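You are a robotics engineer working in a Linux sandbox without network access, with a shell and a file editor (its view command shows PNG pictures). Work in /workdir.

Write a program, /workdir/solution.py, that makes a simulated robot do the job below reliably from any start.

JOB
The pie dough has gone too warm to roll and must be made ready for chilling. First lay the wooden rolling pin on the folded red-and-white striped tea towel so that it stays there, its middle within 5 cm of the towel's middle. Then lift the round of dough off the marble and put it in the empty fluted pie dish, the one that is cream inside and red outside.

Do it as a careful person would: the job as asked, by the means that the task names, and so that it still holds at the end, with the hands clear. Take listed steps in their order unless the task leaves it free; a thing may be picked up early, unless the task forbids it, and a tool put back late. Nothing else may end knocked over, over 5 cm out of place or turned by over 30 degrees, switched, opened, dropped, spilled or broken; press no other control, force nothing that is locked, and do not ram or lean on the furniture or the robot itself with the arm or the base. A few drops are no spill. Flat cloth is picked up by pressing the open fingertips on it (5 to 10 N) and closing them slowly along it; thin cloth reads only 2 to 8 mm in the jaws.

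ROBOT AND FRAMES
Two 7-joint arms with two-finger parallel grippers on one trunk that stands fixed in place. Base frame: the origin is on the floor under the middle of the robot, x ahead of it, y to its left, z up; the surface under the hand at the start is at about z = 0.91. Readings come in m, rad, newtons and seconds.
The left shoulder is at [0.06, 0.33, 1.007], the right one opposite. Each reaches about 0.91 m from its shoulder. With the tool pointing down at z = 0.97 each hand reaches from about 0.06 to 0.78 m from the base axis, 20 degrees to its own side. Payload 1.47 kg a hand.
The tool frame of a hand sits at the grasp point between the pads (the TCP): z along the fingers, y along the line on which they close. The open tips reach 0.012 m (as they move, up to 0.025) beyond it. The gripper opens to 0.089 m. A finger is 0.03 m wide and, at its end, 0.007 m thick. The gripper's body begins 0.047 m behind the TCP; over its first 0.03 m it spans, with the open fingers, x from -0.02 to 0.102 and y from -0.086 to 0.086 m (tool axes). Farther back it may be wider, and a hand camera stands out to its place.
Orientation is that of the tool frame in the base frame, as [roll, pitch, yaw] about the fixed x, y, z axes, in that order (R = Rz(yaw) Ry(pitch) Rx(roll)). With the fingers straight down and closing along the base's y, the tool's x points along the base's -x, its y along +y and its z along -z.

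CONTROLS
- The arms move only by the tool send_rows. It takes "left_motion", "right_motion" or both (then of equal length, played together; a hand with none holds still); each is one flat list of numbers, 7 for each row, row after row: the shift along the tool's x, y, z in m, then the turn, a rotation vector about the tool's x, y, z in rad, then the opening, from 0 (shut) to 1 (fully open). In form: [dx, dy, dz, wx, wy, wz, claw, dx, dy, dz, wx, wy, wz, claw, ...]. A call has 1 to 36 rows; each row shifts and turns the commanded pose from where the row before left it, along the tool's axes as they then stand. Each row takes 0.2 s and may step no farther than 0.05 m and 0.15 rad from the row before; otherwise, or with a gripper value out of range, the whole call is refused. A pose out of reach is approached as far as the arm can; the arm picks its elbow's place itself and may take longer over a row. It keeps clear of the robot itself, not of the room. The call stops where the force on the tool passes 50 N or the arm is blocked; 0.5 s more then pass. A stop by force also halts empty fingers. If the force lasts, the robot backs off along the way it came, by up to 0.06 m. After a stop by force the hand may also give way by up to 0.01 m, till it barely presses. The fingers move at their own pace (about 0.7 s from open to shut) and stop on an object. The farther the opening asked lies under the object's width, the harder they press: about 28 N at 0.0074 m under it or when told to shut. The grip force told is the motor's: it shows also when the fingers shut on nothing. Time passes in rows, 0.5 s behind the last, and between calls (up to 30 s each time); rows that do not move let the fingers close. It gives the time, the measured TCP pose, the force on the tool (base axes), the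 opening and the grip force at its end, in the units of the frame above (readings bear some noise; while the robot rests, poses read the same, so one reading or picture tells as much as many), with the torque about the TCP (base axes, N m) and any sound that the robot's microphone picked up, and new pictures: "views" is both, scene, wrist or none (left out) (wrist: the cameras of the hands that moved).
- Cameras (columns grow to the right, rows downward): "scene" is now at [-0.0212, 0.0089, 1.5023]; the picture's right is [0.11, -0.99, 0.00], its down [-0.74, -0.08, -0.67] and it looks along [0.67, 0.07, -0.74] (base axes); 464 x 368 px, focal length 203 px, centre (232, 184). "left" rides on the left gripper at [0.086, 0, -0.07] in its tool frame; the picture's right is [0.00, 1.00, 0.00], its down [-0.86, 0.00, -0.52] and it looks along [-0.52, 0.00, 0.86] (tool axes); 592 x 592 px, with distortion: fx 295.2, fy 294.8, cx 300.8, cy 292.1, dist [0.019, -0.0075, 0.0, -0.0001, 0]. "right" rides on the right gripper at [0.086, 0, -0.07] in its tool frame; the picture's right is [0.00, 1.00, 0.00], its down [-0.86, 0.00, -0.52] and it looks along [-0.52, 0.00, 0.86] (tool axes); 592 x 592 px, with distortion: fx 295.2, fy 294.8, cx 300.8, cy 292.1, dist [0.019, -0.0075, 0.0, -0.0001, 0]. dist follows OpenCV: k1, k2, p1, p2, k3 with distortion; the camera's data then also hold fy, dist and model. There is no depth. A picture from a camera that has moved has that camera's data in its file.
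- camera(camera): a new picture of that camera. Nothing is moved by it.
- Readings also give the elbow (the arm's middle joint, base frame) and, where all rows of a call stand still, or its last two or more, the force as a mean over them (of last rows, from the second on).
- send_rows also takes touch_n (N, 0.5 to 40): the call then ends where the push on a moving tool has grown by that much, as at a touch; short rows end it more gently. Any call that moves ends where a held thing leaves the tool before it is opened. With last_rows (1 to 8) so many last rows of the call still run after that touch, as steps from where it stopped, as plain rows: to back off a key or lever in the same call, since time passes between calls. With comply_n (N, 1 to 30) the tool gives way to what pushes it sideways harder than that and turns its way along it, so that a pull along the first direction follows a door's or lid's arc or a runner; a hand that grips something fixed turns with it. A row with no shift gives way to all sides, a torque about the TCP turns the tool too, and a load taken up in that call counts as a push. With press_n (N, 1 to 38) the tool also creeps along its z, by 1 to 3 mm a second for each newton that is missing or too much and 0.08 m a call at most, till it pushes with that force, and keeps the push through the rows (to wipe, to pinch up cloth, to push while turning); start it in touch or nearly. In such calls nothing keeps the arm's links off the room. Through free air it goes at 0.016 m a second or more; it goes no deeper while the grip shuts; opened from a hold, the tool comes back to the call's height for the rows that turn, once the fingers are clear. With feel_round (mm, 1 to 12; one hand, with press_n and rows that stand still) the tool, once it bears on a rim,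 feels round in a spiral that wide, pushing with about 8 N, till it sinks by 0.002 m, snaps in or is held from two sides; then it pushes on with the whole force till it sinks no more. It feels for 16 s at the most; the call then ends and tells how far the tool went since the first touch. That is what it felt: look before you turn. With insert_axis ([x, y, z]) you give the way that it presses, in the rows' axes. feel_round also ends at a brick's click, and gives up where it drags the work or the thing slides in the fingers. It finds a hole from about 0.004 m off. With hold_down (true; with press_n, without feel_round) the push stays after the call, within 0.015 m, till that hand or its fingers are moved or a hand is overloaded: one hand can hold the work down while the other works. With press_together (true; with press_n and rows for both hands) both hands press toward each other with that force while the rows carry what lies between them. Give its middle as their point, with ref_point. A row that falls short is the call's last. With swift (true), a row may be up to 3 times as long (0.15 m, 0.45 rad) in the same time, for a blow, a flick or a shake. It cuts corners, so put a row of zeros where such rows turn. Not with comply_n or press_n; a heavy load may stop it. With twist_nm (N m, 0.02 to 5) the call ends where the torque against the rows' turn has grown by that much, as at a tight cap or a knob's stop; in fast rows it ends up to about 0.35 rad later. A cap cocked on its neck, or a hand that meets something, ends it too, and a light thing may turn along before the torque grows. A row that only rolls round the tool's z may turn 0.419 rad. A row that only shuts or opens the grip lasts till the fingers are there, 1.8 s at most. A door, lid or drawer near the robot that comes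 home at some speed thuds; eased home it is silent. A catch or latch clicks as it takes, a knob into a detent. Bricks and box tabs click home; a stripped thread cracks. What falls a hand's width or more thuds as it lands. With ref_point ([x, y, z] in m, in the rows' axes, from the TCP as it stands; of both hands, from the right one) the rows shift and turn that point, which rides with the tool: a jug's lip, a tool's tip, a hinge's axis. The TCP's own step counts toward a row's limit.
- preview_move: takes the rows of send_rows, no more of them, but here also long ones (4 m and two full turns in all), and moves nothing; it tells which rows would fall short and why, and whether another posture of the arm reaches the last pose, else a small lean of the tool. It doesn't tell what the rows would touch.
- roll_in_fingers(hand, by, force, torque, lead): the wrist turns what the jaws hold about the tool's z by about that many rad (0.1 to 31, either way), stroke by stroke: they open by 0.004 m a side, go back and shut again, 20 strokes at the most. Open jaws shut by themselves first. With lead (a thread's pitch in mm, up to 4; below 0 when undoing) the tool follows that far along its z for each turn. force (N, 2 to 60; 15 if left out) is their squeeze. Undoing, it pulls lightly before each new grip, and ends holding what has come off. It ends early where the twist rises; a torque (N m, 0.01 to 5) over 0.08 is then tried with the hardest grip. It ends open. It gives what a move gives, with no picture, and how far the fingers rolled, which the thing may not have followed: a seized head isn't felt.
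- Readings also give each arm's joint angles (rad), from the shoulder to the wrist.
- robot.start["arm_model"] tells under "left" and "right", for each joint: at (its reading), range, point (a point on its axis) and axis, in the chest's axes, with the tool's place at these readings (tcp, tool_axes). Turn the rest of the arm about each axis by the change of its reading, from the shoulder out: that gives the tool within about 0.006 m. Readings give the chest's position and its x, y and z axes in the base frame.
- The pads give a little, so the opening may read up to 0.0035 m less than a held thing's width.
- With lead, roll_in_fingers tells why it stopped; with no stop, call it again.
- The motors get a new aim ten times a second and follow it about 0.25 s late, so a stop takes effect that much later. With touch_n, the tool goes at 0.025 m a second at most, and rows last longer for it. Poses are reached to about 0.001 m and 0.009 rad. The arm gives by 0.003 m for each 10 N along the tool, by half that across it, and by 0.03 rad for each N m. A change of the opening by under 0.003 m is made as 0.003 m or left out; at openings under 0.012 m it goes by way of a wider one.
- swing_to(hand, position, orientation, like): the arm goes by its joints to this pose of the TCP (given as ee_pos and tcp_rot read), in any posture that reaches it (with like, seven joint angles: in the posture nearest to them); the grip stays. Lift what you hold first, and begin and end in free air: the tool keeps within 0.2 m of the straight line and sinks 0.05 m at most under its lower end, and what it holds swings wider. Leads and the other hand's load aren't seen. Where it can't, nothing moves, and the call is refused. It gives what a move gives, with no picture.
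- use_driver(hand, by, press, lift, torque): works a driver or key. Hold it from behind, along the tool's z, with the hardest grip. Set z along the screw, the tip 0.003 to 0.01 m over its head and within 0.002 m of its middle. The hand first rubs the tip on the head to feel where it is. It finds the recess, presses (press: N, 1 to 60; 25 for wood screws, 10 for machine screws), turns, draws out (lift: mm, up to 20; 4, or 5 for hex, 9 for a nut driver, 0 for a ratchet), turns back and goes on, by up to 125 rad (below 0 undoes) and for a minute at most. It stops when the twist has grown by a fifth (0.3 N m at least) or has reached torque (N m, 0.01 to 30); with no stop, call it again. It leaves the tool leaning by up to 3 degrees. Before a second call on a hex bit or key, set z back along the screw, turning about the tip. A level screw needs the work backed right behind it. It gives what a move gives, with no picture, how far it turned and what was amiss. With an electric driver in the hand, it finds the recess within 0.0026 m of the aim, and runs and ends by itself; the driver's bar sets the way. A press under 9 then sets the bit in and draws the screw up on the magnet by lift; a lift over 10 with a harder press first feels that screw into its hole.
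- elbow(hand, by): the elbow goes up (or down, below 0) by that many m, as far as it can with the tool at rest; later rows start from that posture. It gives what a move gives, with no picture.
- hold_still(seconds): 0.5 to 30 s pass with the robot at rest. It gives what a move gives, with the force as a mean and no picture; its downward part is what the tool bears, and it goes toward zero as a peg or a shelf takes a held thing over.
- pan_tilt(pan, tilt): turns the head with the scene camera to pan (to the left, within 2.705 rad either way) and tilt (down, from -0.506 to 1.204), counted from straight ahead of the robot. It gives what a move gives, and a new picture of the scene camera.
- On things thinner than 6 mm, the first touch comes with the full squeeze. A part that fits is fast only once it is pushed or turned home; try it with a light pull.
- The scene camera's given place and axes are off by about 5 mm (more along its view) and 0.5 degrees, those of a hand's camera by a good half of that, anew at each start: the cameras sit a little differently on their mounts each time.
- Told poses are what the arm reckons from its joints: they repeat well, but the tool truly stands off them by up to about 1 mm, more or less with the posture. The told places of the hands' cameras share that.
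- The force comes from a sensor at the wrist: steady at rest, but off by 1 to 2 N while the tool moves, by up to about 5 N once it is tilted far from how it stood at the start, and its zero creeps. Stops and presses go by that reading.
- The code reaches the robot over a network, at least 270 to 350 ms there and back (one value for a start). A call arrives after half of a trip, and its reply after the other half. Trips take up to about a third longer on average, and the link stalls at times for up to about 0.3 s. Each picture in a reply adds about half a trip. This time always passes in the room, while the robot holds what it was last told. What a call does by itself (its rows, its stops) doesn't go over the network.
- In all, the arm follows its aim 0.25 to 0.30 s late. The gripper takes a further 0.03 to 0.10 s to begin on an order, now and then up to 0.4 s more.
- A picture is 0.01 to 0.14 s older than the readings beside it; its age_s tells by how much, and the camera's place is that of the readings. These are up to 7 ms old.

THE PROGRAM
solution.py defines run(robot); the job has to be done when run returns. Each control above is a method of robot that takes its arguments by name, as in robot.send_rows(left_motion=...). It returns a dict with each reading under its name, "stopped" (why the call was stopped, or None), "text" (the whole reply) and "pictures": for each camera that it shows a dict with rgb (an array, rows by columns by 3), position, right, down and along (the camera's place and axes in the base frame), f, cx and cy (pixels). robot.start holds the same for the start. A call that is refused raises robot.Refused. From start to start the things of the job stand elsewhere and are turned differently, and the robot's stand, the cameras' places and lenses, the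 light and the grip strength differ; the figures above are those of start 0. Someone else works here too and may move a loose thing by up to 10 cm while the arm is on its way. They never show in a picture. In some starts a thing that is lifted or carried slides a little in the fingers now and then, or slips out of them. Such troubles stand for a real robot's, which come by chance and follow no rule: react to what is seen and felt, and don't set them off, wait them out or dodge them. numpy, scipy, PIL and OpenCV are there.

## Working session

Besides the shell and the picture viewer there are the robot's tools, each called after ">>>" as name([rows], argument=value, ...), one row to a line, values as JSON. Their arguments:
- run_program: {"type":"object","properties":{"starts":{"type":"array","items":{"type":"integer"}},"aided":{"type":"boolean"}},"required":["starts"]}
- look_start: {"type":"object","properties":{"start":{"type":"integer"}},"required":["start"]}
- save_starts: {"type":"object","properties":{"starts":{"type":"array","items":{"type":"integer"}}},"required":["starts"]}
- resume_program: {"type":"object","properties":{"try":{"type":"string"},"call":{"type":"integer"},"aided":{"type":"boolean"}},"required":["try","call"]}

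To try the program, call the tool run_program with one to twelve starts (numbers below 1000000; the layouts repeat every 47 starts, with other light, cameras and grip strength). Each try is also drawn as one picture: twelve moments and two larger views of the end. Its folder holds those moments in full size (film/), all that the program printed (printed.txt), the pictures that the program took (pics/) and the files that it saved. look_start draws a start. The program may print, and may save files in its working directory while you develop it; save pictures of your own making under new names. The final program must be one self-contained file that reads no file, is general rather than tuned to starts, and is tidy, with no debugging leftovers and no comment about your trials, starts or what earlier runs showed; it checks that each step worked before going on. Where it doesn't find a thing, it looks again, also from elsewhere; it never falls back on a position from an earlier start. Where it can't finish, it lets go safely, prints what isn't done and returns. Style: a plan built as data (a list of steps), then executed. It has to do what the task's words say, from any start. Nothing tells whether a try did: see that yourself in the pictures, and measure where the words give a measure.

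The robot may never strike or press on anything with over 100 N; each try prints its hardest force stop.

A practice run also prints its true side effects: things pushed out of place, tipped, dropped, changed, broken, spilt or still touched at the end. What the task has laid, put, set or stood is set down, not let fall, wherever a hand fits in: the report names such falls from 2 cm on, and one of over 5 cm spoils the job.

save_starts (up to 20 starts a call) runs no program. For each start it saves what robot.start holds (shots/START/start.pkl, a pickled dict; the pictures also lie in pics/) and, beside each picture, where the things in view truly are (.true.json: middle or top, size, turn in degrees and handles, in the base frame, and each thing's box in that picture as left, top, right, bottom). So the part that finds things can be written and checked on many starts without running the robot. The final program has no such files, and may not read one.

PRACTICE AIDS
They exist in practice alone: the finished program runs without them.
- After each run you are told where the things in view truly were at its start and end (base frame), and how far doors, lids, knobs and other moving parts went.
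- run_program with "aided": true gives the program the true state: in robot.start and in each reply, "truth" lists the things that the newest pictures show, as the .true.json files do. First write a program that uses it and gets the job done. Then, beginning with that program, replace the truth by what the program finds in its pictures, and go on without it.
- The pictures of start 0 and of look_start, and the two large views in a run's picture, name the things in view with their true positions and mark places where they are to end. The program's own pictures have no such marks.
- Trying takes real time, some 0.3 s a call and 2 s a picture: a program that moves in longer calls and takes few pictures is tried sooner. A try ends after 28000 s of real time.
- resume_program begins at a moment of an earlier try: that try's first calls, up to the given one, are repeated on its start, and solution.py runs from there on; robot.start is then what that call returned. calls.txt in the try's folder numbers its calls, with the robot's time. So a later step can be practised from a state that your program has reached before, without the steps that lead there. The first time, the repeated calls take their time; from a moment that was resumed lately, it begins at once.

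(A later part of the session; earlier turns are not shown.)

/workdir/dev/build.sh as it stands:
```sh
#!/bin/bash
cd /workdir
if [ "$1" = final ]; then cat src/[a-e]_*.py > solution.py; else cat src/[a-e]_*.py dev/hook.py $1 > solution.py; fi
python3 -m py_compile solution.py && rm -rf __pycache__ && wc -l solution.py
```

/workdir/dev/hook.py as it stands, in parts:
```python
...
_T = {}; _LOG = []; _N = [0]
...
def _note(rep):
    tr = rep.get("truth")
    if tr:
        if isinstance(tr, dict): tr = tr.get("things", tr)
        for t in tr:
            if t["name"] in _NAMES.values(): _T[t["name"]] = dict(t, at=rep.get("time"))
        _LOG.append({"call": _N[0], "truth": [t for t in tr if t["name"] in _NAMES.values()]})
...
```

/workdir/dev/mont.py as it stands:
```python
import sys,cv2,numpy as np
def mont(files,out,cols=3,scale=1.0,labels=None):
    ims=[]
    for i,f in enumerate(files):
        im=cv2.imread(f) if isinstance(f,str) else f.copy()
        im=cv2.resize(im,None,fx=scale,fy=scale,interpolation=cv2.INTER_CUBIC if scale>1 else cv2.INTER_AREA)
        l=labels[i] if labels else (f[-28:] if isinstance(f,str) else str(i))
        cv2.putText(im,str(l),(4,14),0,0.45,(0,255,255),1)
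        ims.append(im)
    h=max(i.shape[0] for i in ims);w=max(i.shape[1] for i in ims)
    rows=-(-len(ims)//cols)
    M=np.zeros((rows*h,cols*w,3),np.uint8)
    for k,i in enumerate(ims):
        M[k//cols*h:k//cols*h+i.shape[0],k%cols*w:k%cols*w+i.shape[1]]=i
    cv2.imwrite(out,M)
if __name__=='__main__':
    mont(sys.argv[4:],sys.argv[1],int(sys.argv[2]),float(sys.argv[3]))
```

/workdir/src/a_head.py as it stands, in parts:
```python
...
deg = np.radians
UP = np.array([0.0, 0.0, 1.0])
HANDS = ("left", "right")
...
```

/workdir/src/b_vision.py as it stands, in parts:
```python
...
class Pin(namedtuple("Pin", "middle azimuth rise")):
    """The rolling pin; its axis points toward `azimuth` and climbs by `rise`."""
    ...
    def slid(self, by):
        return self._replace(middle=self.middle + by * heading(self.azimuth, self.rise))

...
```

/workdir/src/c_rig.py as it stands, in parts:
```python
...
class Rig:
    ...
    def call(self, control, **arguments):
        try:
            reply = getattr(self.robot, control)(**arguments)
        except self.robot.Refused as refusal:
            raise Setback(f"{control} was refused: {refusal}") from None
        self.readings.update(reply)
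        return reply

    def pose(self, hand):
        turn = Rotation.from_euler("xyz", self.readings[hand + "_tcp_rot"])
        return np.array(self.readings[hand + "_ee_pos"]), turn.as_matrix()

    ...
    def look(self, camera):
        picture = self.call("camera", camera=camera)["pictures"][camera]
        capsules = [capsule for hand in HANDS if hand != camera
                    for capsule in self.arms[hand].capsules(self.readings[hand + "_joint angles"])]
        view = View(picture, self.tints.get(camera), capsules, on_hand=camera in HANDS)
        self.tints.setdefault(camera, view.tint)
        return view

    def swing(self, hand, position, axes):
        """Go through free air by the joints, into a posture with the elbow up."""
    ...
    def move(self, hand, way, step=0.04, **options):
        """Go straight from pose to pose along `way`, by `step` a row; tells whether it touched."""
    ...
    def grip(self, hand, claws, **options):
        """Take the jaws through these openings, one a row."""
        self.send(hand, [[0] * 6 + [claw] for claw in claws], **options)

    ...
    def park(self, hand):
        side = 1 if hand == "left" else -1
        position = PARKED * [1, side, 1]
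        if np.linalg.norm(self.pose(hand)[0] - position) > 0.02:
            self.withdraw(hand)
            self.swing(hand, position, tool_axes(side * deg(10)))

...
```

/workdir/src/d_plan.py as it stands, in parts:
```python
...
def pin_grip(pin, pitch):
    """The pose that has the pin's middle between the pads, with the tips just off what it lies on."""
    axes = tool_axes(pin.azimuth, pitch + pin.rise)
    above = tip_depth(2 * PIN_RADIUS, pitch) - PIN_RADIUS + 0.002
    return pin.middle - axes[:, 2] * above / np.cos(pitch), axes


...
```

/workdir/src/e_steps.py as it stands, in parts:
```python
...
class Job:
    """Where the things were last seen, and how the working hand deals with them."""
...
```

```bash
cd /workdir && cat > dev/x1.py <<'EOF'

def _pin():
    t=_T['rolling pin'];print('      pin',t['centre'],t['yaw'],t['tilt'],t['foot_top_z'],'rise~%.1f'%np.degrees(np.arcsin((t['foot_top_z'][1]-t['foot_top_z'][0]-0.042)/0.5)))
def run(robot):
    _note(robot.start)
    job=Job(robot);rig=job.rig;h='right'
    for x in HANDS: rig.park(x)
    pin=Pin(np.array(_T['rolling pin']['centre']),deg(88),deg(4))
    def G(pitch,e=0.03,up=0.0,rise=None):
        p=pin.slid(-e)
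        if rise is not None: p=p._replace(rise=rise)
        pos,ax=pin_grip(p,deg(pitch));return pos+up*UP,ax
    rig.swing(h,*G(50,up=0.15))
    for pitch in (52,57,62):
        rig.move(h,[G(pitch,up=0.03)])
        t=rig.move(h,[G(pitch,up=-0.004)],step=0.002,touch_n=3,views='both')
        print('pitch',pitch,'touched',t,'above plan',rig.pose(h)[0]-G(pitch)[0]);_pin()
        rig.move(h,[G(pitch,up=0.03)])
    rig.move(h,[G(48,up=0.03)]);rig.move(h,[G(48)],step=0.005,touch_n=4)
    rig.grip(h,[0.7,0.55,0.45,0,0],views='both');_pin()
    rig.move(h,[G(48,up=0.12,rise=0)],step=0.01,views='both');_pin()
    rig.call('hold_still',seconds=3);rig.look(h);_pin()
    for pitch in (52,56,60):
        rig.move(h,[G(pitch,up=0.12,rise=0)],views='both');print(pitch);_pin()
EOF
dev/build.sh dev/x1.py
```

```text
1045 solution.py
```

>>> run_program(starts=[15], aided=true)

```text
start 15: the program ran to its end; ended at 45 s after 21 calls; force stops 0; side effects: rolling pin is still touched; picture: runs/013_start15/film.png
truly, at the start (base frame, m): rolling pin middle [0.564, -0.131, 0.942], turned -92.0 degrees; folded tea towel middle [0.819, -0.076, 0.918], turned 89.0 degrees; pie dough middle [0.562, -0.079, 0.918]; pie dish middle [0.485, 0.299, 0.932], turned -87.0 degrees
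truly, at the end (base frame, m): rolling pin middle [0.565, -0.133, 1.065], turned -92.0 degrees; folded tea towel middle [0.819, -0.076, 0.918], turned 89.0 degrees; pie dough middle [0.562, -0.08, 0.918]; pie dish middle [0.485, 0.299, 0.932], turned -87.0 degrees; pastry strip middle [0.386, 0.696, 0.916]; baking unit top drawer middle [0.531, 0.04, 0.744], slid to 0.0 (shut 0.0, open 0.42); pastry strip middle [0.433, 0.696, 0.916]; pastry strip middle [0.477, 0.699, 0.916]; pastry strip middle [0.526, 0.696, 0.916]; baking sheet middle [0.55, 0.698, 0.919], turned 0.0 degrees; hob grate middle [0.673, -0.584, 0.931], turned -90.0 degrees
truly, parts that move: front left hob knob turns from 0 (shut) to 180 (open) degrees: 0 at the start, 0 to 0 on the way, 0 at the end; oven mode dial turns from 0 (shut) to 270 (open) degrees: 0 at the start, 0 to 0 on the way, 0 at the end; baking unit top drawer slides from 0 (shut) to 420 (open) mm: 0 at the start, 0 to 0 on the way, 0 at the end
0.6 -0.1  0.3] w0.0888 g0.2 e1.28 q[-0.2  0.2  0.2  2.   1.1  1.3 -2.2] 
    8 t 20.2 send_ r p[ 0.563 -0.172  0.96 ] F[0.5 0.1 1.8] w0.0888 g0.1 e1.28 q[-0.2  0.3  0.2  2.   1.1  1.3 -2.2] stopped in row 11 (right hand): the force on the tool changed by as much as was asked; the commanded pose now lies on the row's line, as far along as 
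pitch 57 touched True above plan [ 0.00063864 -0.00030264  0.01353147]
      pin [0.564, -0.131, 0.941] -92.0 3 [0.905, 0.977] rise~3.4
    9 t 21.6 send_ r p[ 0.561 -0.173  0.976] F[ 0.3 -0.3  0.2] w0.0888 g0.1 e1.28 q[-0.2  0.2  0.2  2.   1.1  1.3 -2.2] 
   10 t 22.6 send_ r p[ 0.563 -0.172  0.976] F[0.2 0.  0.2] w0.0888 g0.1 e1.28 q[-0.3  0.3  0.2  2.   1.2  1.3 -2.2] 
   11 t 24.5 send_ r p[ 0.563 -0.172  0.969] F[ 0.1 -0.4  1.3] w0.0888 g0.2 e1.28 q[-0.3  0.3  0.2  2.   1.2  1.3 -2.2] stopped in row 5 (right hand): the force on the tool changed by as much as was asked; the commanded pose now lies on the row's line, as far along as t
pitch 62 touched True above plan [8.45806241e-04 2.47371509e-06 2.42722131e-02]
      pin [0.564, -0.132, 0.941] -91.0 3 [0.905, 0.977] rise~3.4
   12 t 25.9 send_ r p[ 0.562 -0.173  0.975] F[0.3 0.  0.5] w0.0888 g0.2 e1.28 q[-0.3  0.3  0.2  2.   1.2  1.3 -2.2] 
   13 t 27.2 send_ r p[ 0.562 -0.171  0.978] F[ 0.5 -0.5  0.3] w0.0888 g0.1 e1.29 q[-0.2  0.2  0.2  2.   1.   1.2 -2. ] 
   14 t 29.4 send_ r p[ 0.563 -0.17   0.947] F[ 0.5 -0.3  0.4] w0.0888 g0.0 e1.28 q[-0.2  0.2  0.2  2.   1.   1.1 -2.1] 
   15 t 32.3 send_ r p[ 0.563 -0.17   0.948] F[ 0.3 -0.4  0.6] w0.0412 g27.4 e1.28 q[-0.2  0.2  0.2  2.   1.   1.1 -2.1] 
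      pin [0.564, -0.132, 0.941] -91.0 3 [0.905, 0.977] rise~3.4
   16 t 36.1 send_ r p[ 0.563 -0.171  1.068] F[ 0.2 -0.6 -4.4] w0.0412 g27.0 e1.29 q[-0.2  0.1  0.2  1.8  0.9  1.3 -1.8] 
      pin [0.564, -0.133, 1.06] -92.0 1 [1.039, 1.081] rise~0.0
      pin [0.564, -0.133, 1.059] -92.0 1 [1.033, 1.085] rise~1.1
   19 t 41.9 send_ r p[ 0.563 -0.171  1.068] F[ 0.2 -0.4 -4.1] w0.0412 g27.5 e1.29 q[-0.2  0.1  0.2  1.9  0.9  1.3 -1.9] 
52
      pin [0.564, -0.133, 1.061] -92.0 2 [1.03, 1.092] rise~2.3
   20 t 43.2 send_ r p[ 0.563 -0.171  1.067] F[ 0.2 -0.4 -4.4] w0.0412 g27.4 e1.29 q[-0.2  0.1  0.2  1.9  1.   1.4 -1.9] 
56
      pin [0.564, -0.132, 1.064] -91.0 7 [1.013, 1.114] rise~6.8
   21 t 44.7 send_ r p[ 0.563 -0.172  1.066] F[ 0.1 -0.3 -4. ] w0.0412 g27.4 e1.29 q[-0.2  0.1  0.1  1.9  1.1  1.4 -2. ] 
60
      pin [0.565, -0.133, 1.065] -92.0 10 [0.999, 1.13] rise~10.3
```

```bash
cd /workdir && head -9 runs/013_start15/printed.txt | cut -c1-220; cd runs/013_start15; ls pics film; python3 ../../dev/mont.py ../../dev/m1.png 3 1.3 $(ls pics/*scene.png | sed -n '2p;3p;6p;7p;8p;9p')
```

```text
    1 t  3.2 swing l p[0.3   0.551 1.25 ] F[0. 0. 0.] w0.0888 g0.1 e1.30 q[-0.7 -0.3 -0.   1.5 -0.   1.9 -0.6] 
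    2 t  6.5 swing r p[ 0.3  -0.55  1.25] F[ 0.2 -0.5 -0.4] w0.0888 g0.0 e1.30 q[-0.7 -0.3 -0.   1.5 -0.   1.9 -0.6] 
    3 t  9.1 swing r p[ 0.563 -0.17   1.097] F[ 0.1 -0.4  0.1] w0.0888 g0.2 e1.30 q[-0.2  0.1  0.2  1.8  1.   1.4 -1.8] 
    4 t 10.7 send_ r p[ 0.562 -0.172  0.977] F[ 0.2 -0.6  0.5] w0.0888 g0.0 e1.28 q[-0.2  0.2  0.2  2.   1.   1.2 -2.1] 
    5 t 14.5 send_ r p[ 0.563 -0.172  0.952] F[ 0.2 -0.4  0.7] w0.0888 g0.1 e1.28 q[-0.2  0.2  0.2  2.   1.   1.2 -2.1] stopped in row 15 (right hand): the force on the tool changed by as much as was asked; the commanded
pitch 52 touched True above plan [ 0.00051867 -0.00087471  0.00495985]
      pin [0.564, -0.131, 0.941] -92.0 4 [0.905, 0.978] rise~3.6
    6 t 16.1 send_ r p[ 0.562 -0.171  0.978] F[ 0.4 -0.5  0.2] w0.0888 g0.0 e1.28 q[-0.2  0.2  0.2  2.   1.   1.2 -2.1] 
    7 t 17.1 send_ r p[ 0.562 -0.172  0.977] F[ 0.6 -0.1  0.3] w0.0888 g0.2 e1.28 q[-0.2  0.2  0.2  2.   1.1  1.3 -2.2] 
film:
00_0s.png
01_6s.png
02_14s.png
03_20s.png
04_25s.png
05_32s.png
06_32s.png
07_36s.png
08_42s.png
09_43s.png
10_45s.png
11_45s.png

pics:
000_left.json
000_left.png
000_right.json
000_right.png
000_scene.json
000_scene.png
006_right.json
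006_right.png
006_scene.json
006_scene.png
009_right.json
009_right.png
009_scene.json
009_scene.png
012_right.json
012_right.png
012_scene.json
012_scene.png
016_right.json
016_right.png
016_scene.json
016_scene.png
017_right.json
017_right.png
017_scene.json
017_scene.png
019_right.json
019_right.png
020_right.json
020_right.png
020_scene.json
020_scene.png
021_right.json
021_right.png
021_scene.json
021_scene.png
022_right.json
022_right.png
022_scene.json
022_scene.png
```

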